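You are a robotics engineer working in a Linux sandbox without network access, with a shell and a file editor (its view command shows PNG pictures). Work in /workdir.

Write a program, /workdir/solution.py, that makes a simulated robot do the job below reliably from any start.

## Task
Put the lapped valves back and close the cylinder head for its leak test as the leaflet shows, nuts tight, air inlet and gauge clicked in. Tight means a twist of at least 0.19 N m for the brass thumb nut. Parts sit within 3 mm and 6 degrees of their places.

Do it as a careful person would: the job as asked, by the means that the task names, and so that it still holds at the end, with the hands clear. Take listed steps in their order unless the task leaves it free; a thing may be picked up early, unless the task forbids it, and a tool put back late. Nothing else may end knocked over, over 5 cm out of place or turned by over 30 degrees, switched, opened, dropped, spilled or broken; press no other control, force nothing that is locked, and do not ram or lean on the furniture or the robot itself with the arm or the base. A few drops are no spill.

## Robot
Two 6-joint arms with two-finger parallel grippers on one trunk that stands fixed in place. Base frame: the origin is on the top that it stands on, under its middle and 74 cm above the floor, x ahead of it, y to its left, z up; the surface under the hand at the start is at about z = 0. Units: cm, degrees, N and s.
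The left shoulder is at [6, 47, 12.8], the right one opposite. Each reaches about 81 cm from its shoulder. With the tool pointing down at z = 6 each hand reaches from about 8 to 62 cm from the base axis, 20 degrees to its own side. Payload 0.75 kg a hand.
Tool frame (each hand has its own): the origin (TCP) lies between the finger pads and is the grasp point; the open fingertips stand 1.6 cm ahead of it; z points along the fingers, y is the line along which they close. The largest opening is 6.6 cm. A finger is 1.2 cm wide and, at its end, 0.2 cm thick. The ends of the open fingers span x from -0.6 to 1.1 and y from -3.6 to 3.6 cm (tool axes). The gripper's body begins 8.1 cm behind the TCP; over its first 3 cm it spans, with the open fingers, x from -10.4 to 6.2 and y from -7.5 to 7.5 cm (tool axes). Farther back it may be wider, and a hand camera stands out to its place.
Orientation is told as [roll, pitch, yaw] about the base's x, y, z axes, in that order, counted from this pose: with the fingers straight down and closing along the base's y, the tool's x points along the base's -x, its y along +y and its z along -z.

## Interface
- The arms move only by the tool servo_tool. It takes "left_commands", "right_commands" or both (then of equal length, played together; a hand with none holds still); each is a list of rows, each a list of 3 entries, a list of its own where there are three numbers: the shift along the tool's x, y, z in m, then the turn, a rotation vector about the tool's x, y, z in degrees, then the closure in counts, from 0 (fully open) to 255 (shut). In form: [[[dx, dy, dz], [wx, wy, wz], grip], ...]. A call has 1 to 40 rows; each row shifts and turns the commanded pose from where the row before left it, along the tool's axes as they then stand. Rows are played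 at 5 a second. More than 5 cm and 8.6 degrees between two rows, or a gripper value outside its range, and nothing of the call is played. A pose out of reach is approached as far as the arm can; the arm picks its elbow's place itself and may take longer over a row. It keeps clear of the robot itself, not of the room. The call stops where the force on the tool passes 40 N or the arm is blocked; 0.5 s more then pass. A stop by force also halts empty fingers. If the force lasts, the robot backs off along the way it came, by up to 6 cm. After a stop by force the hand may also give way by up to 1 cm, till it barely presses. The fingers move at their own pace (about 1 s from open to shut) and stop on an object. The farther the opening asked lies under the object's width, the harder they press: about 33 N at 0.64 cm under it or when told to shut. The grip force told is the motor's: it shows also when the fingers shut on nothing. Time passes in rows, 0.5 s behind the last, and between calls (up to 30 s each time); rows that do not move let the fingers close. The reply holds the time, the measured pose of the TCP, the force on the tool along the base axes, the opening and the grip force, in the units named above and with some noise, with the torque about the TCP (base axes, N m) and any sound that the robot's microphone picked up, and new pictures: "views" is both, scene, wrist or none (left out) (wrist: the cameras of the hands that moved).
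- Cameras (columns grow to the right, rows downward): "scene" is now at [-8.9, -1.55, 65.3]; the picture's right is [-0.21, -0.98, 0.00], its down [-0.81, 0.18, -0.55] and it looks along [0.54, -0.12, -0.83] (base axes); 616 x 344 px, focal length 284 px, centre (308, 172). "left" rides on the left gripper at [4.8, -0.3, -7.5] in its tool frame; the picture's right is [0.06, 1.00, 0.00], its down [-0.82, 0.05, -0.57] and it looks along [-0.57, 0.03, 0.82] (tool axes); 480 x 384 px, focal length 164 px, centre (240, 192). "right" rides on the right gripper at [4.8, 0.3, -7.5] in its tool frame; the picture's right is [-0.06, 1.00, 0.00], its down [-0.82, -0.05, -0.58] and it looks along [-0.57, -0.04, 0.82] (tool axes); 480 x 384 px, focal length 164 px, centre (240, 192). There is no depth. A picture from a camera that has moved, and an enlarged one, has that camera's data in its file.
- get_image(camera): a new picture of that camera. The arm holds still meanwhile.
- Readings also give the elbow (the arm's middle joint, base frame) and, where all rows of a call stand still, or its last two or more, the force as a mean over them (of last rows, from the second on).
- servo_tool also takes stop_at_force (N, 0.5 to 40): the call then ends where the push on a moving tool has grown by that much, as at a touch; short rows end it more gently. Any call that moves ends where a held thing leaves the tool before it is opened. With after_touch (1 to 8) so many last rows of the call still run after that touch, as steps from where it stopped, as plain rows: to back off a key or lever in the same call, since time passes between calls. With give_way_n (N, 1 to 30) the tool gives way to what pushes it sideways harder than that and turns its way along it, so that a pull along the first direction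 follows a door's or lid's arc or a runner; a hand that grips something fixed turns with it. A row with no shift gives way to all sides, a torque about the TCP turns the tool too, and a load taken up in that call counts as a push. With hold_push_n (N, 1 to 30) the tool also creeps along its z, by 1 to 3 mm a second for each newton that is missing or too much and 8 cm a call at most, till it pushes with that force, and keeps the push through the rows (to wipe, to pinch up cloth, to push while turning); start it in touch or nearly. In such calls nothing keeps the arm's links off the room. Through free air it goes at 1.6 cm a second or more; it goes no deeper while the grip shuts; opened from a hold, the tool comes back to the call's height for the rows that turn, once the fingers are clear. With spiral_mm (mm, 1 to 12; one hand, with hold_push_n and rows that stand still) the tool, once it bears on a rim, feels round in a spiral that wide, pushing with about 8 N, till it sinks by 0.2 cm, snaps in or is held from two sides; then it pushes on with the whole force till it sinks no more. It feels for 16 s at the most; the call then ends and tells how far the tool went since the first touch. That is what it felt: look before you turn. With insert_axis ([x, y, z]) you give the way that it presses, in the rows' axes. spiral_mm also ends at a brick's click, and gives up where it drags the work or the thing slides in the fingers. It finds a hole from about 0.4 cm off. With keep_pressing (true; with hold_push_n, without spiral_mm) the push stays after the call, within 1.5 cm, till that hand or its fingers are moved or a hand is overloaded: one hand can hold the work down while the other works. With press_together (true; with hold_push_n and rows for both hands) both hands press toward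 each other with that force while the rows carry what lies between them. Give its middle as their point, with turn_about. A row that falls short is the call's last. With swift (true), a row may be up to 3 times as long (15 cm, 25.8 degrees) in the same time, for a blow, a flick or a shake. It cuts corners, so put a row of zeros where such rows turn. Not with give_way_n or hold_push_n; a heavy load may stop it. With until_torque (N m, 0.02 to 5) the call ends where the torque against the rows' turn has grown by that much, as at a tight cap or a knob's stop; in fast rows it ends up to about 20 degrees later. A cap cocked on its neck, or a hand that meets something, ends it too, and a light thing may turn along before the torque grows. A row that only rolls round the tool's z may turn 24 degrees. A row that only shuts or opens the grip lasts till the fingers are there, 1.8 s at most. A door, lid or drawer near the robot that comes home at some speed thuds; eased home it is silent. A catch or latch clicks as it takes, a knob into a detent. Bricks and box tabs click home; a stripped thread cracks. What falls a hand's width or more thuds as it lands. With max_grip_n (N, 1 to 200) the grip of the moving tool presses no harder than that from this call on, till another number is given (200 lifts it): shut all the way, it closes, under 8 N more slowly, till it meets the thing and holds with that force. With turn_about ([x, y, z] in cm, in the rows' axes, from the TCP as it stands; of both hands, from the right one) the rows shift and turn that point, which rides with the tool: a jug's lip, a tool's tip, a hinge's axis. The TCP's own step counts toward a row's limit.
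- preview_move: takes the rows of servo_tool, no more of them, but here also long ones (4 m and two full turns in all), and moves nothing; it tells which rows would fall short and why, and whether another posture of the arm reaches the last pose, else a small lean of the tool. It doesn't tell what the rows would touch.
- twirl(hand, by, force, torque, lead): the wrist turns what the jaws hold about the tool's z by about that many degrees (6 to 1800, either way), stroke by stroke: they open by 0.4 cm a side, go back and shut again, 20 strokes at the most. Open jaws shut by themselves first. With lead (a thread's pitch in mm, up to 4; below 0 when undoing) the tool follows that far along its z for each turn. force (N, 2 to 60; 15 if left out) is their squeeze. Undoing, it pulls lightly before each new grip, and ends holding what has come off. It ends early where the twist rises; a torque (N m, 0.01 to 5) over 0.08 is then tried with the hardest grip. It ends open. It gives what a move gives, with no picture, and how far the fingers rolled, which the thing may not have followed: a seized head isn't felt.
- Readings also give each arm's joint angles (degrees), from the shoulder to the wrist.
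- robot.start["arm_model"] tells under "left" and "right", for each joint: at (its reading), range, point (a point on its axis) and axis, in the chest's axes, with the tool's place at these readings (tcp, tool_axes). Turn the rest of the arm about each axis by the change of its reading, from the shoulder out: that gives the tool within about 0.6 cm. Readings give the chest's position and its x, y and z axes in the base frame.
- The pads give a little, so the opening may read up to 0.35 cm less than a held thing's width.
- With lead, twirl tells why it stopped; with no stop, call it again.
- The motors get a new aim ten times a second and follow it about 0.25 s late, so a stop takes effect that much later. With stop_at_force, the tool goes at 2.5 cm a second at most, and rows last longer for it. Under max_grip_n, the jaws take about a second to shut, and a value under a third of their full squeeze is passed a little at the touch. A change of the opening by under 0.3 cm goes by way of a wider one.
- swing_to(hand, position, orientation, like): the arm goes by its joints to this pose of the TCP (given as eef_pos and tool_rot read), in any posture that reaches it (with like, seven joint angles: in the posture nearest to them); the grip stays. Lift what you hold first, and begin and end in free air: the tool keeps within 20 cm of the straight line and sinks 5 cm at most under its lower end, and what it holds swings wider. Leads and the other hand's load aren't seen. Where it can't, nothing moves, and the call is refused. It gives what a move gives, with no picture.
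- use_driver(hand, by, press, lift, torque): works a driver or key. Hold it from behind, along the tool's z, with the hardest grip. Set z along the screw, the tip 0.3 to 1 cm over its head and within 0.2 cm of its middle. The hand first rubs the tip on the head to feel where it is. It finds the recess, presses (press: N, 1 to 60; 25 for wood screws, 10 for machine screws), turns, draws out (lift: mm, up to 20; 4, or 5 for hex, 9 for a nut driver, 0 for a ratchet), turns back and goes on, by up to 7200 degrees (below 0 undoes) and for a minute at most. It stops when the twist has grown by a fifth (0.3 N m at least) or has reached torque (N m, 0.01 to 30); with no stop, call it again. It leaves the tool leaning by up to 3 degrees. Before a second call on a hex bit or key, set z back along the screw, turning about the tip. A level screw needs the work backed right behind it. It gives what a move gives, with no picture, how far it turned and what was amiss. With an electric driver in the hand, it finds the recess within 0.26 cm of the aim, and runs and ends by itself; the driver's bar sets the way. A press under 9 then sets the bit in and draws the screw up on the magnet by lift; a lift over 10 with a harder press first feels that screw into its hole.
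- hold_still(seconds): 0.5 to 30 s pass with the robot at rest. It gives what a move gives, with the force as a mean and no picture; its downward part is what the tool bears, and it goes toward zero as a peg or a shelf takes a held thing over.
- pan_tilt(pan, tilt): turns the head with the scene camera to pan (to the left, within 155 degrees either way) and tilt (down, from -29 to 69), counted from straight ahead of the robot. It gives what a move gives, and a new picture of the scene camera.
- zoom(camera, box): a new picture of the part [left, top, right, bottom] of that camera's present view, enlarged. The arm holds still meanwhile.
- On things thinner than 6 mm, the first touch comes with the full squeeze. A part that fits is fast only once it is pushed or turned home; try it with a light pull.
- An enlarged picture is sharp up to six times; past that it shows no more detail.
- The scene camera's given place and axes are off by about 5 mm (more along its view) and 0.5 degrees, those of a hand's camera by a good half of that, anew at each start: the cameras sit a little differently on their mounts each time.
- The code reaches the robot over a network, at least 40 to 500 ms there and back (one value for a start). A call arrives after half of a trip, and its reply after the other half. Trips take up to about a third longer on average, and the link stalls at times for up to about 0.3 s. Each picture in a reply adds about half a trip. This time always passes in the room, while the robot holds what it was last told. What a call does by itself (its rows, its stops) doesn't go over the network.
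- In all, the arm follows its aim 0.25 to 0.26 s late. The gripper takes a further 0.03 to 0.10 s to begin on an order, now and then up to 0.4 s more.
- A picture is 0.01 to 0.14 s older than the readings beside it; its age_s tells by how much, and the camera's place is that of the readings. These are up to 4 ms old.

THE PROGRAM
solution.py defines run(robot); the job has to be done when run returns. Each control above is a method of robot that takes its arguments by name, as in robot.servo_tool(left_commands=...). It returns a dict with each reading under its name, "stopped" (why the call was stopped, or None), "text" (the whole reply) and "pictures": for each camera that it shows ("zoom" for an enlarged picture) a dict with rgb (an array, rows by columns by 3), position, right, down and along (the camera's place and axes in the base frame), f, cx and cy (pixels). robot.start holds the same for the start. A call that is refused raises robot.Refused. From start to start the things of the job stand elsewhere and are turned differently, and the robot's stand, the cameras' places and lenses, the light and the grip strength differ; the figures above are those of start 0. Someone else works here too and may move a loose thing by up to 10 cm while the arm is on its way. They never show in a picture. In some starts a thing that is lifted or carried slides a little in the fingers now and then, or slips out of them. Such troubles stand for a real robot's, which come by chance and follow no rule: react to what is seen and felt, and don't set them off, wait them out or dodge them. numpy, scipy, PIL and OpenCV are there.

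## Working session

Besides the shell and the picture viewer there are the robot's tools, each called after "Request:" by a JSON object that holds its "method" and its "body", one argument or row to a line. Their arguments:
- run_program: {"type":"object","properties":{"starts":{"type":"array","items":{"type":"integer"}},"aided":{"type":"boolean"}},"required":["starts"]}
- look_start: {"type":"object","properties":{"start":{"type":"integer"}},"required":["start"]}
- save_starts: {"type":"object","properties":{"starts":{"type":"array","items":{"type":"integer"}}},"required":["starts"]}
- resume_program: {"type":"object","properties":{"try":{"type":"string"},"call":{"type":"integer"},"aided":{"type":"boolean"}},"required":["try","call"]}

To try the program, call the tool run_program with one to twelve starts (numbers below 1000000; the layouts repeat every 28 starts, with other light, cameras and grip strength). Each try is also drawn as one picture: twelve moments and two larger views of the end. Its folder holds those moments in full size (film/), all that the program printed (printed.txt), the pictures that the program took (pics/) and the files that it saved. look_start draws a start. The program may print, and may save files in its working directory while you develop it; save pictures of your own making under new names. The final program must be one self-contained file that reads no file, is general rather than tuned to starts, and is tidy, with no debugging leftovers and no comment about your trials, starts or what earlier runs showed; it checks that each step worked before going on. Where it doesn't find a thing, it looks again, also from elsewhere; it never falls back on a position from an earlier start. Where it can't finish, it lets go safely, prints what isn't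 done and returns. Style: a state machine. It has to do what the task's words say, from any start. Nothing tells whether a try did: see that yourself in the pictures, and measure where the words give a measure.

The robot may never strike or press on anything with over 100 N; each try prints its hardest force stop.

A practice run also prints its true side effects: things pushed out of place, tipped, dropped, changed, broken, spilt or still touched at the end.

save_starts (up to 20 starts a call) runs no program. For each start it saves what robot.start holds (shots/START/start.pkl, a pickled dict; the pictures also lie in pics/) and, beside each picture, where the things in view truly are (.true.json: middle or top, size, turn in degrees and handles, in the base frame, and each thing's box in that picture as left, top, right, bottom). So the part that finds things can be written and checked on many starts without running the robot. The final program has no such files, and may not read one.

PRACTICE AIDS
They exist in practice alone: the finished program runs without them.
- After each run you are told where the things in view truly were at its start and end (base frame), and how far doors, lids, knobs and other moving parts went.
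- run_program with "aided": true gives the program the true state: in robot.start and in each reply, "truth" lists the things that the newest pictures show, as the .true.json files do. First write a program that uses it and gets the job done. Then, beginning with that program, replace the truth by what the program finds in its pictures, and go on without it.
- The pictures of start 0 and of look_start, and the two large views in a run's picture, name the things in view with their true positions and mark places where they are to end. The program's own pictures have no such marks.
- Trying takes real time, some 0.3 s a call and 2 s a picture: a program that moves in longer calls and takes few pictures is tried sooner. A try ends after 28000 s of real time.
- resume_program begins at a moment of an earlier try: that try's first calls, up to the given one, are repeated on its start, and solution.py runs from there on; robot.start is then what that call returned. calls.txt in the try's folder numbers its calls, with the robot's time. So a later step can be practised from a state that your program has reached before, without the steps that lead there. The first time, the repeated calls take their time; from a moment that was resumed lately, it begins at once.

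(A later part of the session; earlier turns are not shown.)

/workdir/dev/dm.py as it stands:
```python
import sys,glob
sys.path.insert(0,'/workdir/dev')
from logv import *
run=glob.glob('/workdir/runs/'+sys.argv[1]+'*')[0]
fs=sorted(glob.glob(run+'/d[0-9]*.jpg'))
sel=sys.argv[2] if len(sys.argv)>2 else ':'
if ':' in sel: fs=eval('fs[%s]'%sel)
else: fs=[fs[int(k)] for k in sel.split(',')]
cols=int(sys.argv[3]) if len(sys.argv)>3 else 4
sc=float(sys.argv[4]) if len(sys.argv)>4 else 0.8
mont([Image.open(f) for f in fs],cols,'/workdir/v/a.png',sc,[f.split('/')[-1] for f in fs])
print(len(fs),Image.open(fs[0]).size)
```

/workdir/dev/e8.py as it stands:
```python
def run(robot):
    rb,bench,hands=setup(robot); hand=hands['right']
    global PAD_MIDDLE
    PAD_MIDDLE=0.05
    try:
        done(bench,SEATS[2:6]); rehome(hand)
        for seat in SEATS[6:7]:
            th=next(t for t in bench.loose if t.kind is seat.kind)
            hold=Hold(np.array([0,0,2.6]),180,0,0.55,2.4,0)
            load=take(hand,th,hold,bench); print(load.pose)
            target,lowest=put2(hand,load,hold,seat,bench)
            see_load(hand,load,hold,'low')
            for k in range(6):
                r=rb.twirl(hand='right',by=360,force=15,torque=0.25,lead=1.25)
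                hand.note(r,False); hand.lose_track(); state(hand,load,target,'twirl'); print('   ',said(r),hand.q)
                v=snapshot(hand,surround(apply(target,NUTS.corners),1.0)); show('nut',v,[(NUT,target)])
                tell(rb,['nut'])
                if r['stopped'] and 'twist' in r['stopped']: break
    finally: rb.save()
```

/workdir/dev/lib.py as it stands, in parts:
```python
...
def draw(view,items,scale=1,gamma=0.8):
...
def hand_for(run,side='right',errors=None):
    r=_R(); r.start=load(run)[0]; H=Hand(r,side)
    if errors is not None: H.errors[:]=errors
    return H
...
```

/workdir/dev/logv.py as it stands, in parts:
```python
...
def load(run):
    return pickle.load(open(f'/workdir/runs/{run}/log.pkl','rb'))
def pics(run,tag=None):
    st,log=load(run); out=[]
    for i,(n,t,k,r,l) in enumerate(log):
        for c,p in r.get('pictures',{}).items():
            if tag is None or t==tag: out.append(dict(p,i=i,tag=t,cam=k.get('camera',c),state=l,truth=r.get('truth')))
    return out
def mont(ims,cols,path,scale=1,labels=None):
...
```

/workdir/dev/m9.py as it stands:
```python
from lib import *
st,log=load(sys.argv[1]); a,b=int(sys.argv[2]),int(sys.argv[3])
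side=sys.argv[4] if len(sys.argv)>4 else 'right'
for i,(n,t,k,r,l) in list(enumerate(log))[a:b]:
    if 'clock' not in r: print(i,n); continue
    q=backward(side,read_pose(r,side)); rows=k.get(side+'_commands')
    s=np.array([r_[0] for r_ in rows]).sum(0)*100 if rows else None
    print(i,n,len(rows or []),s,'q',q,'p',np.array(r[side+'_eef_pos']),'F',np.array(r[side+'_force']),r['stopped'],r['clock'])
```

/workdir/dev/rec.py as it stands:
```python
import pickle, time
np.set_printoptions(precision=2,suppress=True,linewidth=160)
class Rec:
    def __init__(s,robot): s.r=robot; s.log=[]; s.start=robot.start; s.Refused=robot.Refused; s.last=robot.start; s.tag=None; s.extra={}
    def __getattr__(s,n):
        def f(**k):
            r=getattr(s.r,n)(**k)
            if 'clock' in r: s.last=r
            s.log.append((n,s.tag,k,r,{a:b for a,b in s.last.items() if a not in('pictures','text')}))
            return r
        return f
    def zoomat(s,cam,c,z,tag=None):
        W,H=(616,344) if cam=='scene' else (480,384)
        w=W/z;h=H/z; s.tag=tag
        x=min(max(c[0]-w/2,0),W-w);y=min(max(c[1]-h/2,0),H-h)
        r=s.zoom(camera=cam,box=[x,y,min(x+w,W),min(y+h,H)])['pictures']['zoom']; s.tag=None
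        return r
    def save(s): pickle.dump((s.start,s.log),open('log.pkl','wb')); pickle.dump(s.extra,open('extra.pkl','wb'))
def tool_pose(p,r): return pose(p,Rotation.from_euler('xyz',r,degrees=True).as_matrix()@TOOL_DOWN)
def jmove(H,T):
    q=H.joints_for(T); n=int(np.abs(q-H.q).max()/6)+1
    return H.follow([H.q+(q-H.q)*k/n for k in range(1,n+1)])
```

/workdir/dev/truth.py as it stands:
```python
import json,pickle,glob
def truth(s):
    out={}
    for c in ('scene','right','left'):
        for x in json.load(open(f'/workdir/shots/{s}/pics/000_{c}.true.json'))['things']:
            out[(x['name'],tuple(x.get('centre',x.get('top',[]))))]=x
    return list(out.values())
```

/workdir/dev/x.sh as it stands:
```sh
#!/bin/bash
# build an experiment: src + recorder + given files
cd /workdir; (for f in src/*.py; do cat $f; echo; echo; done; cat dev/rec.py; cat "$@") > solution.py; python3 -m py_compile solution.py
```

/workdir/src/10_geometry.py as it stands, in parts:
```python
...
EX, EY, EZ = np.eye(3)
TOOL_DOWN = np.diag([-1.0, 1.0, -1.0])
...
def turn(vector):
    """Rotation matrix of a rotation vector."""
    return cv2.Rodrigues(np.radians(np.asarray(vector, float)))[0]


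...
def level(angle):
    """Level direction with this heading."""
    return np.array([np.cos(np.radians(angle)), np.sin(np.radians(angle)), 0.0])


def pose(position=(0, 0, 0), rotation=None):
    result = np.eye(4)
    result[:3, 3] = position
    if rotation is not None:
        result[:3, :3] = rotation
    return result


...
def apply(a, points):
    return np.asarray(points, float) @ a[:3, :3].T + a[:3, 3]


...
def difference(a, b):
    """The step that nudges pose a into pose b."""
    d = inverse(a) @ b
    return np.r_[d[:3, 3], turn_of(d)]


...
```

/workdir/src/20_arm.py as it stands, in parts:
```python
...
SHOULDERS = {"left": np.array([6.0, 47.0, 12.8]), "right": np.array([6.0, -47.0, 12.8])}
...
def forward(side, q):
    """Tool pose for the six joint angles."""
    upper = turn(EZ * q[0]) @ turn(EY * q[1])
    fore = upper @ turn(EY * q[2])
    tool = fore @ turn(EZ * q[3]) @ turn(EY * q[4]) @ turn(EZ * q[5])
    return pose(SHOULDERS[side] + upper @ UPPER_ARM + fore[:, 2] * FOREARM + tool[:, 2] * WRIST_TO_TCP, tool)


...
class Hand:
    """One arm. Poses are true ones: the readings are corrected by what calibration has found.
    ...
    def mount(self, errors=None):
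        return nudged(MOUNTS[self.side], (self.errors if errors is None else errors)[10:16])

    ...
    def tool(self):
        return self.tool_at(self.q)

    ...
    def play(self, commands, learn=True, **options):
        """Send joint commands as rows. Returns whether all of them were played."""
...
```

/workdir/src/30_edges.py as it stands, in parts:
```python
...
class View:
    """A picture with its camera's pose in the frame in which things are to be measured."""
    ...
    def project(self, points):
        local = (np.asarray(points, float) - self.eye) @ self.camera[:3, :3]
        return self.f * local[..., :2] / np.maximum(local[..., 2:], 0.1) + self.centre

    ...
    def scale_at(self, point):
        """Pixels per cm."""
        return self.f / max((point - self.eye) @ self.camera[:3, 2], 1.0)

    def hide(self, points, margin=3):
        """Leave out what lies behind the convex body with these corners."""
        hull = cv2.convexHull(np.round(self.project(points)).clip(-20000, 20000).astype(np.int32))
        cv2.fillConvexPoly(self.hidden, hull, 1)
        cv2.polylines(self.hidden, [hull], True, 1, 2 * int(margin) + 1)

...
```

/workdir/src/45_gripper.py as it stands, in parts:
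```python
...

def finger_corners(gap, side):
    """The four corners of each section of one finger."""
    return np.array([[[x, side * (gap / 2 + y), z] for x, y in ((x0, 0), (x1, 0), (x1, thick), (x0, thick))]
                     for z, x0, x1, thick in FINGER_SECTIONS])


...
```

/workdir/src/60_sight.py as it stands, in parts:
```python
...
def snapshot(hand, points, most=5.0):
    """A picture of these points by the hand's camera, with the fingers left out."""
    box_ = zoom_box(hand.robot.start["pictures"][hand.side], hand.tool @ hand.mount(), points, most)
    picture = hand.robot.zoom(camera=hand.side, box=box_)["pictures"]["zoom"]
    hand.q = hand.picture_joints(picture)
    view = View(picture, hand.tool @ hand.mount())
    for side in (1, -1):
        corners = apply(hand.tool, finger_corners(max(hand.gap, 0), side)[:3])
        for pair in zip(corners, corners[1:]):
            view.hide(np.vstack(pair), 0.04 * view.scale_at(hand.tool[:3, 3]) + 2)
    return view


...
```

Request:
{"method": "resume_program", "body": {
  "try": "017_start0",
  "call": 85,
  "aided": true
}}

```text
start 0: the program ran to its end; ended at 144 s after 39 calls; force stops 0; side effects: none; picture: runs/018_start0/film.png
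truly, at the start (base frame, cm): large lapped valve middle [8.8, -13.3, 0.7], turned -26.0 degrees; small lapped valve middle [13.6, -4.0, 0.6], turned -72.0 degrees; hollow dowel middle [14.8, -15.7, 1.0], turned 46.0 degrees; hollow dowel middle [31.6, -24.6, 1.0], turned 115.0 degrees; red rubber seal middle [37.5, 8.8, 1.4], turned -70.0 degrees; blue test plate middle [44.9, -36.4, 1.4], turned 127.0 degrees; brass thumb nut middle [7.1, -30.8, 1.6], turned -78.0 degrees; brass thumb nut middle [13.3, -36.4, 1.6], turned 76.0 degrees; brass thumb nut middle [49.3, -14.9, 1.6], turned -113.0 degrees; brass thumb nut middle [39.7, -21.3, 1.6], turned -100.0 degrees; yellow air inlet middle [37.0, -26.7, 2.2], turned 5.0 degrees; pressure gauge middle [19.7, -21.6, 2.5], turned 121.0 degrees; long reflector middle [36.5, 39.4, 1.0], turned -90.0 degrees; nut board middle [27.3, -34.6, 0.9], turned -90.0 degrees; orange indicator bulb middle [30.5, 27.0, 2.9], turned -90.0 degrees; black lamp surround middle [46.5, 46.0, 0.7], turned -90.0 degrees
truly, at the end (base frame, cm): large lapped valve middle [8.8, -13.3, 0.7], turned -26.0 degrees; small lapped valve middle [13.6, -4.0, 0.6], turned -72.0 degrees; hollow dowel middle [25.6, -18.1, 10.5], turned -60.0 degrees; red rubber seal middle [28.5, -14.1, 10.4], turned -90.0 degrees; blue test plate middle [28.5, -14.1, 11.9], turned -90.0 degrees; brass thumb nut middle [-1.0, -30.0, 1.6], turned -74.0 degrees; brass thumb nut middle [13.3, -36.4, 1.6], turned 76.0 degrees; brass thumb nut middle [49.3, -14.9, 1.6], turned -113.0 degrees; yellow air inlet middle [37.0, -26.7, 2.2], turned 5.0 degrees; pressure gauge middle [19.7, -21.6, 2.5], turned 121.0 degrees; nut board middle [27.3, -34.6, 0.9], turned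 -90.0 degrees; valve block middle [24.8, 6.5, 1.6], turned -90.0 degrees; seal rest middle [37.6, 7.8, 0.6], turned -70.0 degrees; long reflector middle [36.5, 39.4, 1.0], turned -90.0 degrees; new blue roller middle [23.3, -48.6, 1.6], turned -180.0 degrees; white roller middle [32.3, -48.6, 1.6], turned -180.0 degrees
 look [ 0.13 -0.03 -0.09] [ 0.73 -0.36  0.  ] 0.52
 look2 [-0.24  0.29  0.  ] [-0.13 -0.03 -0.  ] 0.06
 at [0.01 0.08 0.05] [ 0.1   0.43 -0.46]
 gap 0.00 of 2.40 26.2 [-0.1  1.7  3.1]
[[-0.01 -1.   -0.    0.1 ]
 [-1.    0.01  0.   -0.  ]
 [-0.    0.   -1.    3.63]
 [ 0.    0.    0.    1.  ]]
 held [0.33 0.14 0.02] [-0.6   2.63  0.  ] 0.16 gap 0.0
 site [-0.04 -0.01 -0.05  0.02 -0.26 -0.08] 0.73 74
  trim [-0.02 -0.02  1.03] tilt 0.7 F [3.7 6.3 0.3] gap 0.0 None None 129.8
  sunk [0.02 0.08 0.69] tilt 0.9 F [0.3 0.3 5.3] gap 0.0 None None 130.5
 low [ 0.   -0.06 -0.  ] [ 0.11  1.92 -0.01] 0.21 gap 0.0
  twirl [-0.03 -0.03  0.64] tilt 2.7 F [0.7 0.  4.6] gap 0.0 the jaws are shut, and hold nothing None 132.8
    ['fingers rolled: 0.0', 'strokes: 0', 'stopped: the jaws are shut, and hold nothing'] [ 56.39  -0.08 103.73  -3.87  77.05  30.82]
  twirl [-0.04 -0.05  0.6 ] tilt 2.8 F [-0.1 -1.1  4. ] gap 0.0 the jaws are shut, and hold nothing None 135.1
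    ['fingers rolled: 0.0', 'strokes: 0', 'stopped: the jaws are shut, and hold nothing'] [ 56.36  -0.05 103.77  -3.82  77.06  30.77]
  twirl [-0.05 -0.07  0.52] tilt 2.8 F [-0.4 -0.2  3.6] gap 0.0 the jaws are shut, and hold nothing None 137.3
    ['fingers rolled: 0.0', 'strokes: 0', 'stopped: the jaws are shut, and hold nothing'] [ 56.41  -0.01 103.88  -3.91  76.96  30.86]
  twirl [-0.05 -0.08  0.49] tilt 2.9 F [-0.1 -0.3  1.7] gap 0.0 the jaws are shut, and hold nothing None 139.6
    ['fingers rolled: 0.0', 'strokes: 0', 'stopped: the jaws are shut, and hold nothing'] [ 56.37   0.05 103.87  -3.85  77.    30.81]
  twirl [-0.05 -0.07  0.48] tilt 2.9 F [-1.2 -0.7  2.7] gap 0.0 the jaws are shut, and hold nothing None 141.9
    ['fingers rolled: 0.0', 'strokes: 0', 'stopped: the jaws are shut, and hold nothing'] [ 56.38   0.06 103.87  -3.86  76.98  30.72]
  twirl [-0.06 -0.08  0.46] tilt 2.9 F [ 0.  -0.6  2.3] gap 0.0 the jaws are shut, and hold nothing None 144.2
    ['fingers rolled: 0.0', 'strokes: 0', 'stopped: the jaws are shut, and hold nothing'] [ 56.39   0.05 103.93  -3.86  76.94  30.72]
```

```bash
cd /workdir; head -20 runs/018*/printed.txt | cut -c1-400; python3 dev/dm.py 018 : 4 0.8
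```

```text
 look [ 0.13 -0.03 -0.09] [ 0.73 -0.36  0.  ] 0.52
 look2 [-0.24  0.29  0.  ] [-0.13 -0.03 -0.  ] 0.06
 at [0.01 0.08 0.05] [ 0.1   0.43 -0.46]
 gap 0.00 of 2.40 26.2 [-0.1  1.7  3.1]
[[-0.01 -1.   -0.    0.1 ]
 [-1.    0.01  0.   -0.  ]
 [-0.    0.   -1.    3.63]
 [ 0.    0.    0.    1.  ]]
 held [0.33 0.14 0.02] [-0.6   2.63  0.  ] 0.16 gap 0.0
 site [-0.04 -0.01 -0.05  0.02 -0.26 -0.08] 0.73 74
  trim [-0.02 -0.02  1.03] tilt 0.7 F [3.7 6.3 0.3] gap 0.0 None None 129.8
  sunk [0.02 0.08 0.69] tilt 0.9 F [0.3 0.3 5.3] gap 0.0 None None 130.5
 low [ 0.   -0.06 -0.  ] [ 0.11  1.92 -0.01] 0.21 gap 0.0
  twirl [-0.03 -0.03  0.64] tilt 2.7 F [0.7 0.  4.6] gap 0.0 the jaws are shut, and hold nothing None 132.8
    ['fingers rolled: 0.0', 'strokes: 0', 'stopped: the jaws are shut, and hold nothing'] [ 56.39  -0.08 103.73  -3.87  77.05  30.82]
  twirl [-0.04 -0.05  0.6 ] tilt 2.8 F [-0.1 -1.1  4. ] gap 0.0 the jaws are shut, and hold nothing None 135.1
    ['fingers rolled: 0.0', 'strokes: 0', 'stopped: the jaws are shut, and hold nothing'] [ 56.36  -0.05 103.77  -3.82  77.06  30.77]
  twirl [-0.05 -0.07  0.52] tilt 2.8 F [-0.4 -0.2  3.6] gap 0.0 the jaws are shut, and hold nothing None 137.3
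    ['fingers rolled: 0.0', 'strokes: 0', 'stopped: the jaws are shut, and hold nothing'] [ 56.41  -0.01 103.88  -3.91  76.96  30.86]
  twirl [-0.05 -0.08  0.49] tilt 2.9 F [-0.1 -0.3  1.7] gap 0.0 the jaws are shut, and hold nothing None 139.6
11 (480, 384)
```

View /workdir/v/a.png

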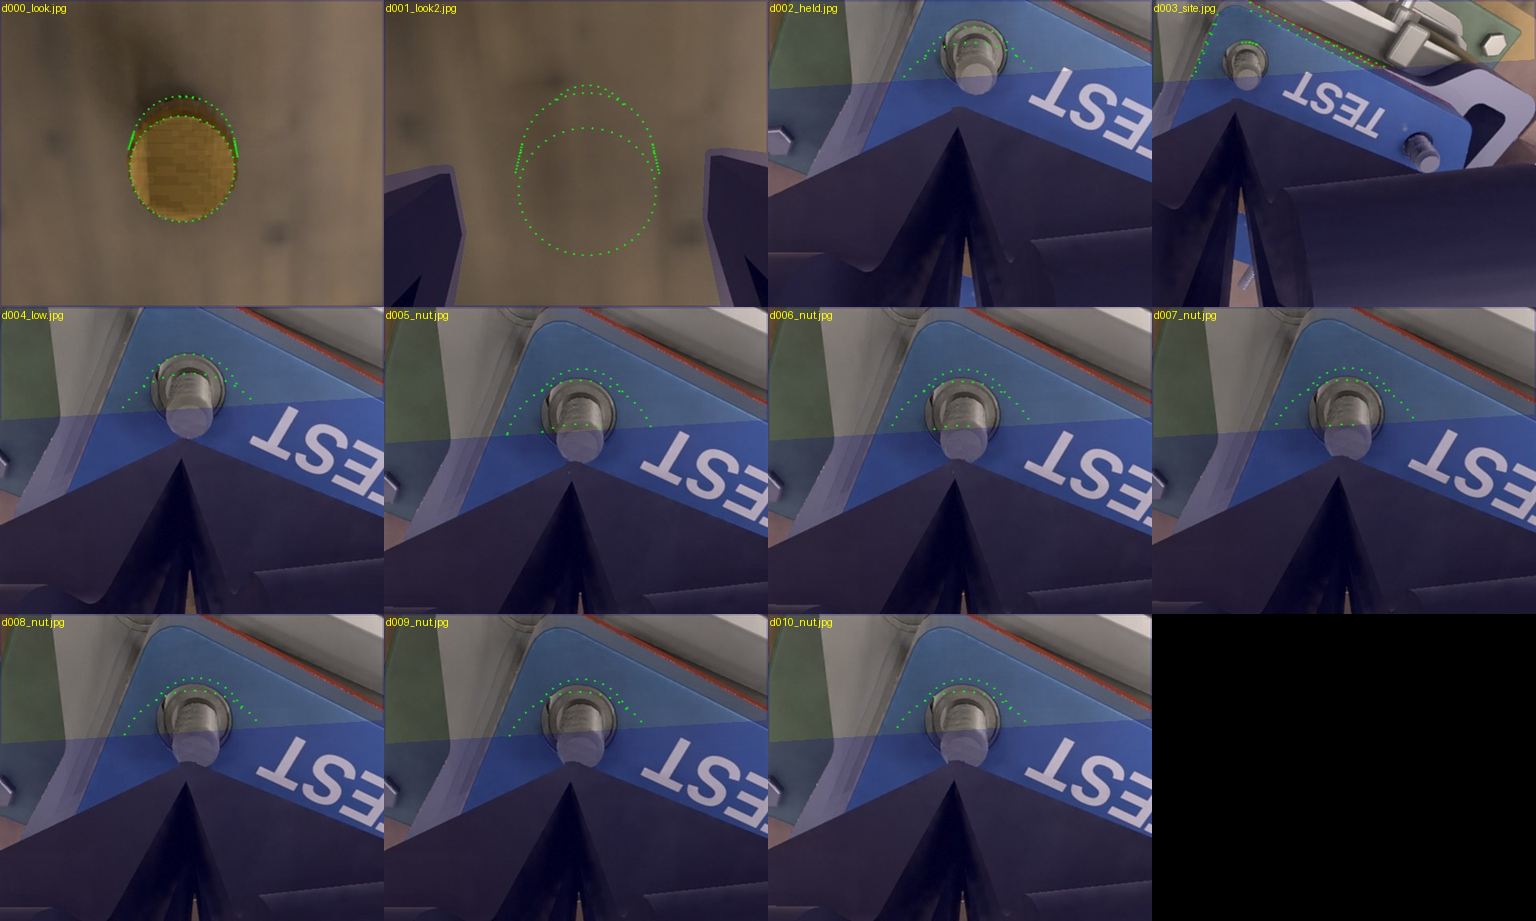

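```bash
cd /workdir/dev
cat > m10.py <<'EOF'
from lib import *
ims=[]
H=hand_for('012_start0','right',[-0.46,0.17,-0.83,1.61,-1.67,-3.49,0.03,-0.25,0.3,-0.08,0.08,0.18,0.17,-0.26,0.22,0.25,-0.79,-0.08,-0.11])
P=[dict(load('012_start0')[0]['pictures']['right'],state={'right_finger_gap':6.6})]
a=pics('018_start0'); P+=[p for p in a if p['cam']=='right' and p['f']<420][:3]
a=pics('017_start0'); P+=[p for p in a if p['cam']=='right' and p['f']<330][1:3]
HUL=eval(sys.argv[1])
for p in P:
    v=View(p,H.mount()); g=p['state']['right_finger_gap']
    m=draw(v,[],1,0.5)
    for s in (1,-1):
        for k,h in enumerate(HUL):
            c=np.array(h,float); c[:,1]=s*(g/2+c[:,1])
            hull=cv2.convexHull(np.round(v.project(c)).astype(np.int32)); cv2.polylines(m,[hull],True,[(0,255,0),(255,255,0),(255,0,255)][k],1)
    ims.append(m)
mont(ims,3,'../v/a.png',1.0)
EOF
python3 m10.py "[[(-.15,0,1.6),(.87,0,1.6),(-.15,.25,1.6),(.87,.25,1.6),(-1.4,0,-3.6),(2.35,0,-3.6),(-1.4,2.35,-3.6),(2.35,2.35,-3.6)],[(-2,0.0,-5.3),(3.3,.9,-5.3),(3.3,2.8,-5.3),(-2,2.8,-5.3),(2.35,2.35,-3.6),(2.35,0,-3.6),(2.6,0,-5.3)]]"
```

```text
(no output)
```

View /workdir/v/a.png

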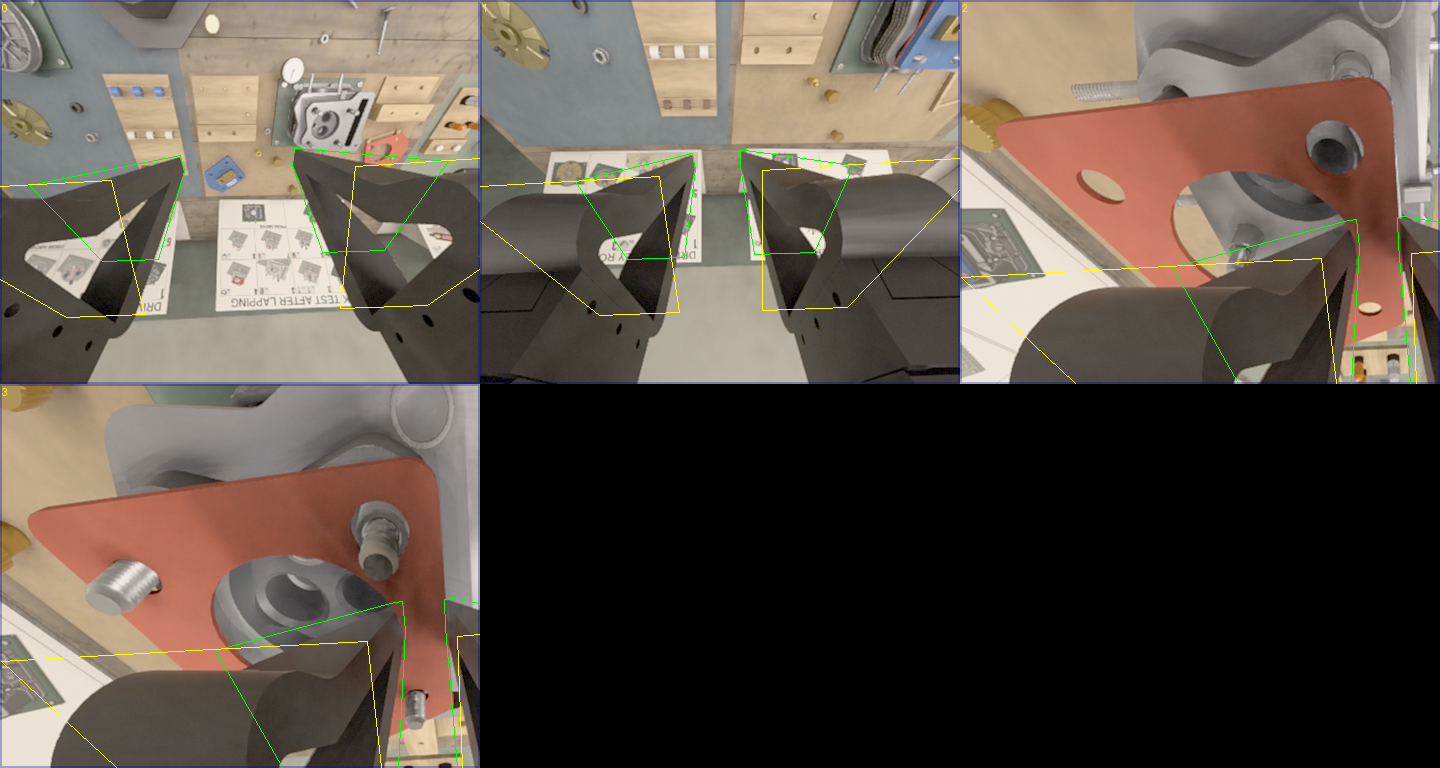

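```bash
cd /workdir; python3 - <<'EOF'
p='src/45_gripper.py'; s=open(p).read()
s=s.replace('''def finger_corners(''','''FINGER_SHADOWS = [[(-0.15, 0, 1.6), (0.87, 0, 1.6), (0.87, 0.2, 1.6), (2.2, 0, -3.6), (2.2, 2.35, -3.6), (-1.4, 0, -3.6)],
                  [(3.25, 0.6, -5.3), (3.25, 4.5, -5.3), (2.2, 0, -3.6), (-1.4, 0, -3.6), (-2, 0, -8), (-2, 6, -8)]]


def finger_corners(''',1).replace("]\n\n\nFINGER_SHADOWS","]\nFINGER_SHADOWS")
open(p,'w').write(s)
p='src/60_sight.py'; s=open(p).read()
s=s.replace('''    for side in (1, -1):
        corners = apply(hand.tool, finger_corners(max(hand.gap, 0), side)[:3])
        for pair in zip(corners, corners[1:]):
            view.hide(np.vstack(pair), 0.04 * view.scale_at(hand.tool[:3, 3]) + 2)
''','''    for side, corners in itertools.product((1, -1), FINGER_SHADOWS):
        finger = (corners + EY * max(hand.gap, 0) / 2) * [1, side, 1]
        view.hide(apply(hand.tool, finger), 0.03 * view.scale_at(hand.tool[:3, 3]) + 2)
''')
open(p,'w').write(s)
EOF
sed -i 's/            th=next(t for t in bench.loose if t.kind is seat.kind)/            th=[t for t in bench.loose if t.kind is seat.kind][1]/' dev/e8.py; dev/x.sh dev/sk.py dev/e8.py
```

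```text
(no output)
```

Request:
{"method": "resume_program", "body": {
  "try": "017_start0",
  "call": 85,
  "aided": true
}}

```text
start 0: the program ran to its end; ended at 149 s after 44 calls; force stops 0; side effects: none; picture: runs/019_start0/film.png
truly, at the start (base frame, cm): large lapped valve middle [8.8, -13.3, 0.7], turned -26.0 degrees; small lapped valve middle [13.6, -4.0, 0.6], turned -72.0 degrees; hollow dowel middle [14.8, -15.7, 1.0], turned 46.0 degrees; hollow dowel middle [31.6, -24.6, 1.0], turned 115.0 degrees; red rubber seal middle [37.5, 8.8, 1.4], turned -70.0 degrees; blue test plate middle [44.9, -36.4, 1.4], turned 127.0 degrees; brass thumb nut middle [7.1, -30.8, 1.6], turned -78.0 degrees; brass thumb nut middle [13.3, -36.4, 1.6], turned 76.0 degrees; brass thumb nut middle [49.3, -14.9, 1.6], turned -113.0 degrees; brass thumb nut middle [39.7, -21.3, 1.6], turned -100.0 degrees; yellow air inlet middle [37.0, -26.7, 2.2], turned 5.0 degrees; pressure gauge middle [19.7, -21.6, 2.5], turned 121.0 degrees; long reflector middle [36.5, 39.4, 1.0], turned -90.0 degrees; nut board middle [27.3, -34.6, 0.9], turned -90.0 degrees; orange indicator bulb middle [30.5, 27.0, 2.9], turned -90.0 degrees; black lamp surround middle [46.5, 46.0, 0.7], turned -90.0 degrees
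truly, at the end (base frame, cm): large lapped valve middle [8.8, -13.3, 0.7], turned -26.0 degrees; small lapped valve middle [13.6, -4.0, 0.6], turned -72.0 degrees; hollow dowel middle [25.6, -18.1, 10.5], turned -60.0 degrees; red rubber seal middle [28.5, -14.1, 10.4], turned -90.0 degrees; blue test plate middle [28.5, -14.1, 11.9], turned -90.0 degrees; brass thumb nut middle [7.1, -30.8, 1.6], turned -78.0 degrees; brass thumb nut middle [13.3, -36.4, 1.6], turned 76.0 degrees; brass thumb nut middle [49.3, -14.9, 1.6], turned -113.0 degrees; brass thumb nut middle [39.7, -21.3, 1.6], turned -100.0 degrees; yellow air inlet middle [37.0, -26.7, 2.2], turned 5.0 degrees; pressure gauge middle [19.7, -21.6, 2.5], turned 121.0 degrees; nut board middle [27.3, -34.6, 0.9], turned -90.0 degrees; valve block middle [24.8, 6.5, 1.6], turned -90.0 degrees; seal rest middle [37.6, 7.8, 0.6], turned -70.0 degrees; long reflector middle [36.5, 39.4, 1.0], turned -90.0 degrees; orange indicator bulb middle [30.5, 27.0, 2.9], turned -90.0 degrees
 look [ 0.13  0.03 -0.05] [ 0.54 -0.37 -0.  ] 0.56
 look2 [-0.01  0.04 -0.04] [0.56 0.13 0.  ] 0.58
 at [1.44 1.37 5.14] [-3.92  3.79 -0.57]
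 gap 0.00 of 2.40 26.0 [3.5 5.2 2.2]
[[-0.01 -1.   -0.06  2.01]
 [-1.    0.01 -0.06  0.15]
 [ 0.06  0.06 -1.    8.41]
 [ 0.    0.    0.    1.  ]]
 held [-0.   -0.02  0.  ] [-0.03  0.13 -0.  ] 0.04 gap 0.0
 site [-0.11 -0.03 -0.06  0.09 -0.07 -0.13] 0.58 490
  trim [-0.02  0.08  3.09] tilt 2.5 F [2.4 3.  1.4] gap 0.0 None None 134.1
  sunk [-0.16 -0.26 -0.66] tilt 8.5 F [1.5 2.2 3.9] gap 0.0 None None 135.1
 low [0.16 0.22 0.  ] [-0.18  0.47  0.01] 0.06 gap 0.0
  twirl [-0.42 -0.32 -0.73] tilt 9.1 F [0.5 1.6 4.5] gap 0.0 the jaws are shut, and hold nothing None 137.4
    ['fingers rolled: 0.0', 'strokes: 0', 'stopped: the jaws are shut, and hold nothing'] [57.8   6.55 89.36 -4.63 90.98  2.21]
  twirl [-0.44 -0.36 -0.77] tilt 9.2 F [-0.3  1.7  3.4] gap 0.0 the jaws are shut, and hold nothing None 139.7
    ['fingers rolled: 0.0', 'strokes: 0', 'stopped: the jaws are shut, and hold nothing'] [57.8   6.58 89.42 -4.62 90.99  2.21]
  twirl [-0.46 -0.36 -0.79] tilt 9.2 F [-1.1 -1.2  3. ] gap 0.0 the jaws are shut, and hold nothing None 141.9
    ['fingers rolled: 0.0', 'strokes: 0', 'stopped: the jaws are shut, and hold nothing'] [57.82  6.56 89.48 -4.62 90.95  2.24]
  twirl [-0.47 -0.38 -0.82] tilt 9.3 F [-1.6 -2.   2. ] gap 0.0 the jaws are shut, and hold nothing None 144.2
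    ['fingers rolled: 0.0', 'strokes: 0', 'stopped: the jaws are shut, and hold nothing'] [57.81  6.62 89.47 -4.62 91.    2.22]
  twirl [-0.48 -0.38 -0.86] tilt 9.3 F [-1.6 -2.   1.7] gap 0.0 the jaws are shut, and hold nothing None 146.4
    ['fingers rolled: 0.0', 'strokes: 0', 'stopped: the jaws are shut, and hold nothing'] [57.82  6.62 89.55 -4.62 90.92  2.24]
  twirl [-0.48 -0.38 -0.89] tilt 9.3 F [-0.8 -1.8  1.3] gap 0.0 the jaws are shut, and hold nothing None 148.7
    ['fingers rolled: 0.0', 'strokes: 0', 'stopped: the jaws are shut, and hold nothing'] [57.82  6.62 89.6  -4.62 90.87  2.24]
```

```bash
cd /workdir; head -20 runs/019*/printed.txt | cut -c1-400; python3 dev/dm.py 019 : 4 0.8
```

```text
 look [ 0.13  0.03 -0.05] [ 0.54 -0.37 -0.  ] 0.56
 look2 [-0.01  0.04 -0.04] [0.56 0.13 0.  ] 0.58
 at [1.44 1.37 5.14] [-3.92  3.79 -0.57]
 gap 0.00 of 2.40 26.0 [3.5 5.2 2.2]
[[-0.01 -1.   -0.06  2.01]
 [-1.    0.01 -0.06  0.15]
 [ 0.06  0.06 -1.    8.41]
 [ 0.    0.    0.    1.  ]]
 held [-0.   -0.02  0.  ] [-0.03  0.13 -0.  ] 0.04 gap 0.0
 site [-0.11 -0.03 -0.06  0.09 -0.07 -0.13] 0.58 490
  trim [-0.02  0.08  3.09] tilt 2.5 F [2.4 3.  1.4] gap 0.0 None None 134.1
  sunk [-0.16 -0.26 -0.66] tilt 8.5 F [1.5 2.2 3.9] gap 0.0 None None 135.1
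 low [0.16 0.22 0.  ] [-0.18  0.47  0.01] 0.06 gap 0.0
  twirl [-0.42 -0.32 -0.73] tilt 9.1 F [0.5 1.6 4.5] gap 0.0 the jaws are shut, and hold nothing None 137.4
    ['fingers rolled: 0.0', 'strokes: 0', 'stopped: the jaws are shut, and hold nothing'] [57.8   6.55 89.36 -4.63 90.98  2.21]
  twirl [-0.44 -0.36 -0.77] tilt 9.2 F [-0.3  1.7  3.4] gap 0.0 the jaws are shut, and hold nothing None 139.7
    ['fingers rolled: 0.0', 'strokes: 0', 'stopped: the jaws are shut, and hold nothing'] [57.8   6.58 89.42 -4.62 90.99  2.21]
  twirl [-0.46 -0.36 -0.79] tilt 9.2 F [-1.1 -1.2  3. ] gap 0.0 the jaws are shut, and hold nothing None 141.9
    ['fingers rolled: 0.0', 'strokes: 0', 'stopped: the jaws are shut, and hold nothing'] [57.82  6.56 89.48 -4.62 90.95  2.24]
  twirl [-0.47 -0.38 -0.82] tilt 9.3 F [-1.6 -2.   2. ] gap 0.0 the jaws are shut, and hold nothing None 144.2
11 (480, 384)
```

View /workdir/v/a.png

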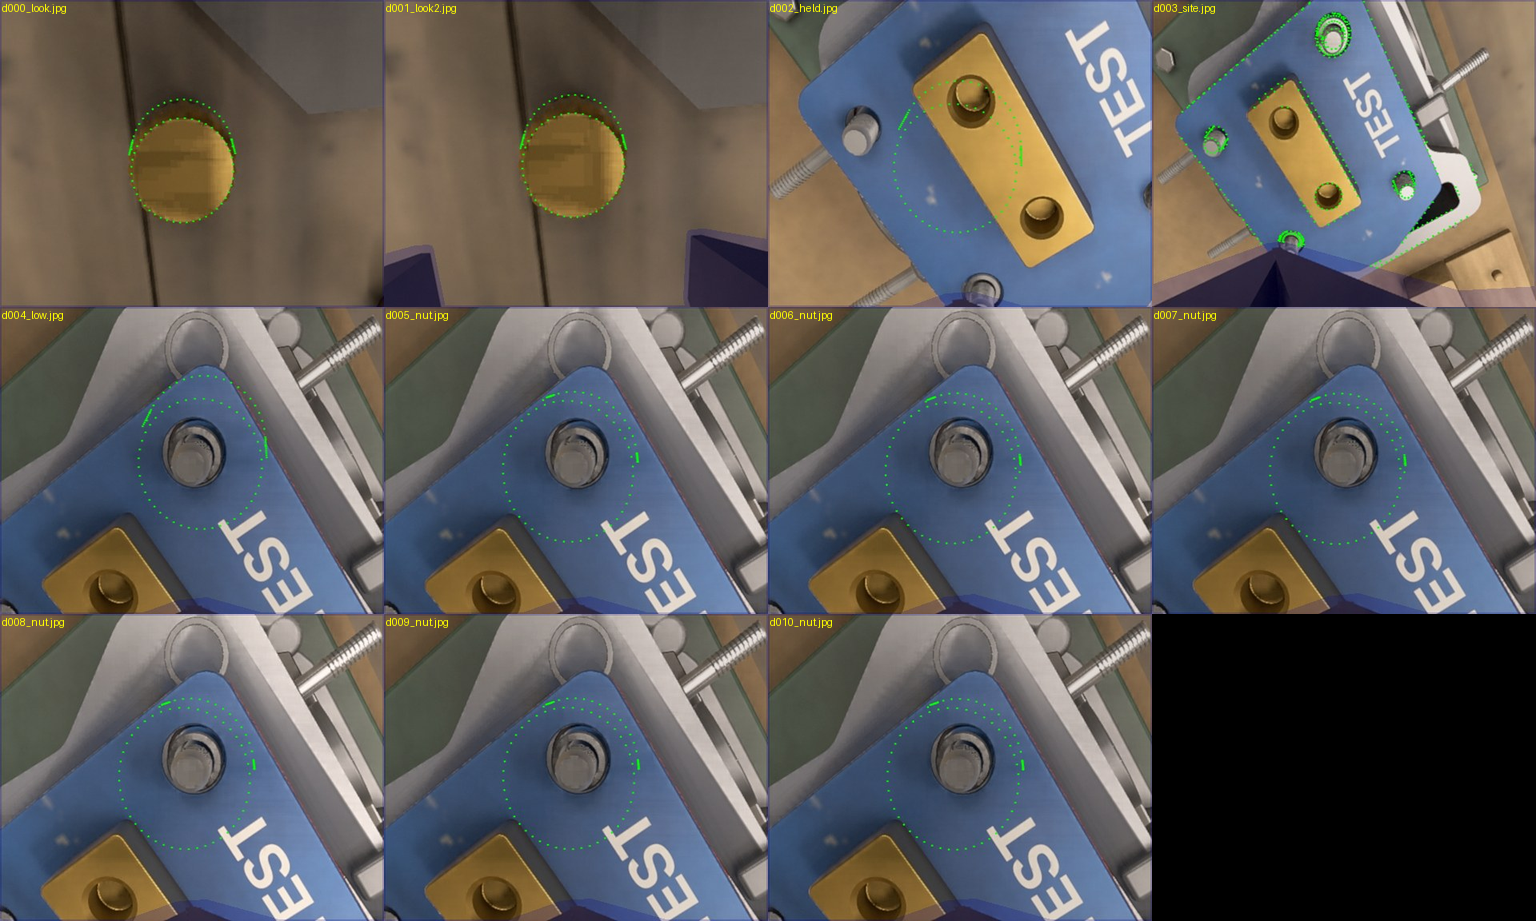

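```bash
cd /workdir/dev; python3 m9.py 019_start0 4 10; python3 -c "
from lib import *
st,log=load('019_start0')
print(log[6][3]['text']); print(log[8][3]['text'][-600:])
"; python3 -c "
import pickle; s=pickle.load(open('/workdir/shots/0/start.pkl','rb')); print(s.keys()); print(s['arm_model']['right'])"
```

```text
4 servo_tool 18 [11.63 20.29 26.41] q [ 53.63 -40.85 148.91  -1.75  73.5  -31.56] p [ 14.12 -36.96  10.16] F [5.3 5.2 2.9] None 115.2
5 zoom
6 servo_tool 2 [0.26 0.46 4.73] q [ 53.72 -40.97 149.    -1.84  73.46 -31.65] p [ 14.11 -36.99  10.14] F [1.4 2.9 2.6] None 116.9
7 zoom
8 servo_tool 6 [-1.01 -0.65  1.87] q [ 52.72 -40.4  152.16  -1.98  64.13 -33.5 ] p [ 15.23 -35.9    8.5 ] F [-0.3  0.2  4.8] None 118.9
9 servo_tool 1 [0. 0. 0.] q [ 52.4  -39.87 152.15  -1.63  64.04 -33.98] p [ 15.2  -35.89   8.37] F [3.5 5.2 2.2] None 120.1
clock: 116.9
left_eef_pos: [30.08, 47.02, 32.48]
left_tool_rot: [0.1, 0.9, 0.1]
left_force: [0.6, 0.1, 0.1]
left_torque: [0.03, 0.01, -0.01]
left_finger_gap: 6.58
left_grip_force: 0.1
left_joint angles: [0.0, -19.0, 0.0, 90.8, -0.1, 109.1, 0.1]
left_elbow: [1.72, 47.18, 43.13]
right_eef_pos: [14.11, -36.99, 10.14]
right_tool_rot: [-0.7, 2.2, 85.9]
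right_force: [1.4, 2.9, 2.6]
right_torque: [-0.22, 0.04, 0.01]
right_finger_gap: 3.79
right_grip_force: 0.1
right_joint angles: [53.8, -40.9, 0.0, 148.9, -1.9, 73.6, -31.6]
right_elbow: [-3.17, -59.25, 39.44]
right hand out of reach, approached as far as the arm can: row 1 (row 1: the arm would meet the robot's body; short by 2.6 cm and 1.0 degrees)
right joints allow a turn about the tool's z of: [200.0, -140.0]
chest position: [0.02, 0.01, 12.81]
chest axes: [[1.0, 0.0, 0.0], [0.0, 1.0, 0.0], [0.0, 0.0, 1.0]]
head pan, tilt: [-12.3, 56.3]
r_gap: 6.58
left_grip_force: 0.0
left_joint angles: [0.0, -19.0, 0.0, 90.8, -0.1, 109.1, 0.1]
left_elbow: [1.72, 47.18, 43.13]
right_eef_pos: [15.23, -35.9, 8.5]
right_tool_rot: [-3.8, -2.4, 87.1]
right_force: [-0.3, 0.2, 4.8]
right_torque: [-0.23, 0.12, 0.08]
right_finger_gap: 3.79
right_grip_force: 0.1
right_joint angles: [52.8, -40.2, 0.0, 152.1, -2.0, 64.2, -33.4]
right_elbow: [-2.93, -58.72, 39.4]
right joints allow a turn about the tool's z of: [210.0, -140.0]
chest position: [0.02, 0.01, 12.81]
chest axes: [[1.0, 0.0, 0.0], [0.0, 1.0, 0.0], [0.0, 0.0, 1.0]]
head pan, tilt: [-12.3, 56.3]
dict_keys(['stopped', 'text', 'clock', 'left_eef_pos', 'left_tool_rot', 'left_force', 'left_torque', 'left_finger_gap', 'left_grip_force', 'left_joint angles', 'left_elbow', 'right_eef_pos', 'right_tool_rot', 'right_force', 'right_torque', 'right_finger_gap', 'right_grip_force', 'right_joint angles', 'right_elbow', 'chest position', 'chest axes', 'head pan, tilt', 'pictures', 'arm_model'])
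{'at': [35.29, -18.55, 0.0, 84.47, -0.12, 114.7, 35.13], 'range': [[-175.0, 175.0], [-104.0, 70.0], [0.0, 0.0], [2.0, 178.0], [-175.0, 175.0], [-105.0, 126.0], [-175.0, 175.0]], 'point': [[6.0, -47.0, -4.8], [6.0, -47.0, 0.0], [6.0, -47.0, 0.0], [2.82, -49.25, 30.34], [17.72, -38.71, 38.5], [25.17, -33.43, 42.58], [25.09, -33.51, 32.11]], 'axis': [[0.0, 0.0, 1.0], [-0.5777, 0.8163, 0.0], [0.0, 0.0, 0.0], [-0.5777, 0.8163, 0.0], [0.7452, 0.5274, 0.4081], [-0.577, 0.8168, -0.002], [-0.0076, -0.0078, -0.9999]], 'slides': [False, False, False, False, False, False, False], 'tcp': [25.03, -33.59, 22.61], 'tool_axes': [[-1.0, -0.0011, 0.0068], [-0.0012, 1.0, -0.0078], [-0.0068, -0.0078, -0.9999]]}
```

```bash
cd /workdir
cat > dev/e9.py <<'EOF'
def run(robot):
    rb=Rec(robot); H=Hand(rb,'right'); out=[]
    def rows(Ts):
        a=forward('right',H.command); R=[]
        for T in Ts:
            d=difference(a,T); R.append([(d[:3]/100).tolist(),d[3:].tolist(),0]); a=T
        return R
    S=SHOULDERS['right']*[1,1,0]
    try:
        for az,z,lean,roll in itertools.product((10,55,95),(2,),(0,25,45),range(-150,151,30)):
            R=turn(level(az-90)*lean)@turn(EZ*(az+roll))@TOOL_DOWN
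            Ts=[pose(S+level(az)*34+EZ*16,turn(EZ*(az+roll/2))@TOOL_DOWN),pose(S+level(az)*34+EZ*z,R),pose(S+level(az)*8+EZ*z,R)]
            r=rb.preview_move(right_commands=rows(Ts)); out.append((az,z,lean,roll,Ts,r['text']))
            if len(out)<4: print(r.keys(),r['text'])
        for az,z,lean,roll in itertools.product((55,),(2,8,14),(0,-20),range(-150,151,30)):
            R=turn(level(az-90)*lean)@turn(EZ*(az+roll))@TOOL_DOWN
            Ts=[pose(S+level(az)*34+EZ*16,turn(EZ*(az+roll/2))@TOOL_DOWN),pose(S+level(az)*34+EZ*z,R),pose(S+level(az)*6+EZ*z,R)]
            r=rb.preview_move(right_commands=rows(Ts)); out.append((az,z,lean,roll,Ts,r['text']))
        for az,z,roll in itertools.product((-60,-10),(2,),range(-150,151,30)):
            R=turn(EZ*(70+roll))@TOOL_DOWN
            Ts=[pose(level(az)*22+EZ*16,turn(EZ*(70+roll/2))@TOOL_DOWN),pose(level(az)*22+EZ*z,R),pose(level(az)*2+EZ*z,R)]
            r=rb.preview_move(right_commands=rows(Ts)); out.append((az,z,'mast',roll,Ts,r['text']))
    finally: pickle.dump(out,open('probe.pkl','wb'))
EOF
dev/x.sh dev/e9.py
```

```text
(no output)
```

Request:
{"method": "run_program", "body": {
  "starts": [0]
}}

```text
start 0: the program ran to its end; ended at 11 s after 187 calls; force stops 0; side effects: none; picture: runs/020_start0/film.png
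truly, at the start (base frame, cm): large lapped valve middle [8.8, -13.3, 0.7], turned -26.0 degrees; small lapped valve middle [13.6, -4.0, 0.6], turned -72.0 degrees; hollow dowel middle [14.8, -15.7, 1.0], turned 46.0 degrees; hollow dowel middle [31.6, -24.6, 1.0], turned 115.0 degrees; red rubber seal middle [37.5, 8.8, 1.4], turned -70.0 degrees; blue test plate middle [44.9, -36.4, 1.4], turned 127.0 degrees; brass thumb nut middle [7.1, -30.8, 1.6], turned -78.0 degrees; brass thumb nut middle [13.3, -36.4, 1.6], turned 76.0 degrees; brass thumb nut middle [49.3, -14.9, 1.6], turned -113.0 degrees; brass thumb nut middle [39.7, -21.3, 1.6], turned -100.0 degrees; yellow air inlet middle [37.0, -26.7, 2.2], turned 5.0 degrees; pressure gauge middle [19.7, -21.6, 2.5], turned 121.0 degrees; long reflector middle [36.5, 39.4, 1.0], turned -90.0 degrees; nut board middle [27.3, -34.6, 0.9], turned -90.0 degrees; orange indicator bulb middle [30.5, 27.0, 2.9], turned -90.0 degrees; black lamp surround middle [46.5, 46.0, 0.7], turned -90.0 degrees
truly, at the end (base frame, cm): large lapped valve middle [8.8, -13.3, 0.7], turned -26.0 degrees; small lapped valve middle [13.6, -4.0, 0.6], turned -72.0 degrees; hollow dowel middle [14.8, -15.7, 1.0], turned 46.0 degrees; hollow dowel middle [31.6, -24.6, 1.0], turned 115.0 degrees; red rubber seal middle [37.5, 8.8, 1.4], turned -70.0 degrees; blue test plate middle [44.9, -36.4, 1.4], turned 127.0 degrees; brass thumb nut middle [7.1, -30.8, 1.6], turned -78.0 degrees; brass thumb nut middle [13.3, -36.4, 1.6], turned 76.0 degrees; brass thumb nut middle [49.3, -14.9, 1.6], turned -113.0 degrees; brass thumb nut middle [39.7, -21.3, 1.6], turned -100.0 degrees; yellow air inlet middle [37.0, -26.7, 2.2], turned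 5.0 degrees; pressure gauge middle [19.7, -21.6, 2.5], turned 121.0 degrees; long reflector middle [36.5, 39.4, 1.0], turned -90.0 degrees; nut board middle [27.3, -34.6, 0.9], turned -90.0 degrees; orange indicator bulb middle [30.5, 27.0, 2.9], turned -90.0 degrees; black lamp surround middle [46.5, 46.0, 0.7], turned -90.0 degrees
dict_keys(['stopped', 'text', 'right hand would fall short', 'pictures']) right hand would fall short: row 3 (row 3: the arm would meet the robot's body; short by 8.2 cm and 0.0 degrees; no clear posture reaches the last pose from here)
dict_keys(['stopped', 'text', 'right hand would fall short', 'pictures']) right hand would fall short: row 3 (row 3: the arm would meet the robot's body; short by 9.8 cm and 0.0 degrees; no clear posture reaches the last pose from here)
dict_keys(['stopped', 'text', 'right hand would fall short', 'pictures']) right hand would fall short: row 3 (row 3: the arm would meet the robot's body; short by 9.4 cm and 0.0 degrees; no clear posture reaches the last pose from here)
```

```bash
cd /workdir; python3 -c "
import pickle,re,collections
o=pickle.load(open('runs/020_start0/probe.pkl','rb'))
d=collections.defaultdict(list); why=collections.Counter()
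for az,z,lean,roll,Ts,t in o:
    m=re.findall(r'row (\d): ([^;]*); short by ([\d.]+) cm',t)
    for a in m: why[a[1]]+=1
    d[az,z,lean].append('%s%s:%s'%(m[0][0],m[0][1][-4:],m[0][2]) if m else '-')
for k,v in d.items(): print(k,' '.join(v))
print(why)
"
```

```text
(10, 2, 0) 3body:8.2 3body:9.8 3body:9.4 3body:9.1 3body:7.6 3body:5.4 3body:8.1 3body:9.4 3body:9.4 3body:9.2 3body:7.9
(10, 2, 25) 3body:17.0 3body:14.4 3body:14.0 3body:13.0 3body:11.5 3body:12.2 3body:11.1 3body:13.6 3body:14.3 3body:13.1 3body:17.6
(10, 2, 45) 2ture:2.1 2ture:2.3 2ture:2.4 2ture:2.5 2ture:2.3 3body:13.4 3body:13.2 2ture:2.5 2ture:2.4 2ture:2.4 2ture:2.1
(55, 2, 0) 3body:6.7 3body:9.4 3body:9.1 3body:9.9 3body:8.5 3body:5.4 3body:6.5 3body:9.5 3body:9.4 3body:9.7 3body:8.3 3body:8.7 3body:11.3 3body:11.1 3body:11.8 3body:10.3 3body:7.4 3body:8.5 3body:11.4 3body:11.4 3body:11.7 3body:10.5
(55, 2, 25) 3body:17.6 3body:13.4 3body:14.0 3body:14.0 3body:10.9 3body:12.2 3body:12.1 3body:13.0 3body:14.2 3body:14.2 3body:16.2
(55, 2, 45) 3der):23.9 2ture:2.3 2ture:2.4 2ture:2.5 3body:12.8 3body:13.6 3body:13.6 2ture:2.5 2ture:2.4 2ture:2.4 3body:18.4
(95, 2, 0) 3body:8.3 3body:9.8 3body:9.1 3body:9.2 3body:6.6 3body:5.5 3body:8.3 3body:9.6 3body:9.3 3body:9.3 3body:6.9
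(95, 2, 25) 3body:16.0 3body:14.3 3body:13.6 3body:12.4 3body:11.5 3body:12.3 3body:11.1 3body:13.8 3body:14.3 3body:13.3 3body:17.6
(95, 2, 45) 2ture:2.1 2ture:2.3 2ture:2.4 2ture:2.5 3body:13.0 3body:13.5 2ture:2.2 2ture:2.5 2ture:2.4 2ture:2.4 3body:18.8
(55, 2, -20) 3body:6.8 3body:9.2 3body:9.6 3body:9.4 3body:8.5 3body:5.8 3body:6.5 3body:9.2 3body:9.4 3body:9.8 3body:8.2
(55, 8, 0) 3body:6.5 3body:8.3 3body:9.4 3body:9.6 3body:8.3 3body:5.9 3body:6.7 3body:9.2 3body:9.4 3body:9.3 3body:8.0
(55, 8, -20) 3body:6.5 3body:8.1 3body:9.1 3body:9.0 3body:8.4 3body:6.4 3body:6.7 3body:8.8 3body:9.1 3body:9.2 3body:7.7
(55, 14, 0) - - 3body:0.4 3body:0.4 3body:0.7 - - 3body:0.6 3body:0.9 3body:0.8 3body:0.5
(55, 14, -20) - - - 3body:0.3 - - - - 3body:0.8 3body:0.6 3body:0.3
(-60, 2, 'mast') 3body:5.6 3body:6.8 3body:7.1 3body:8.8 3body:8.7 3body:8.4 3body:7.3 3body:10.6 3body:6.9 3body:8.5 3body:8.7
(-10, 2, 'mast') 3body:8.6 3body:7.2 3body:5.9 3body:5.8 3body:7.6 3body:8.7 3body:8.7 3body:7.0 3body:10.0 3body:8.7 3body:7.9
Counter({"the arm would meet the robot's body": 152, "the arm can't take that pose from this posture": 23, 'joint 4 at its end (1 is at the shoulder)': 1})
```

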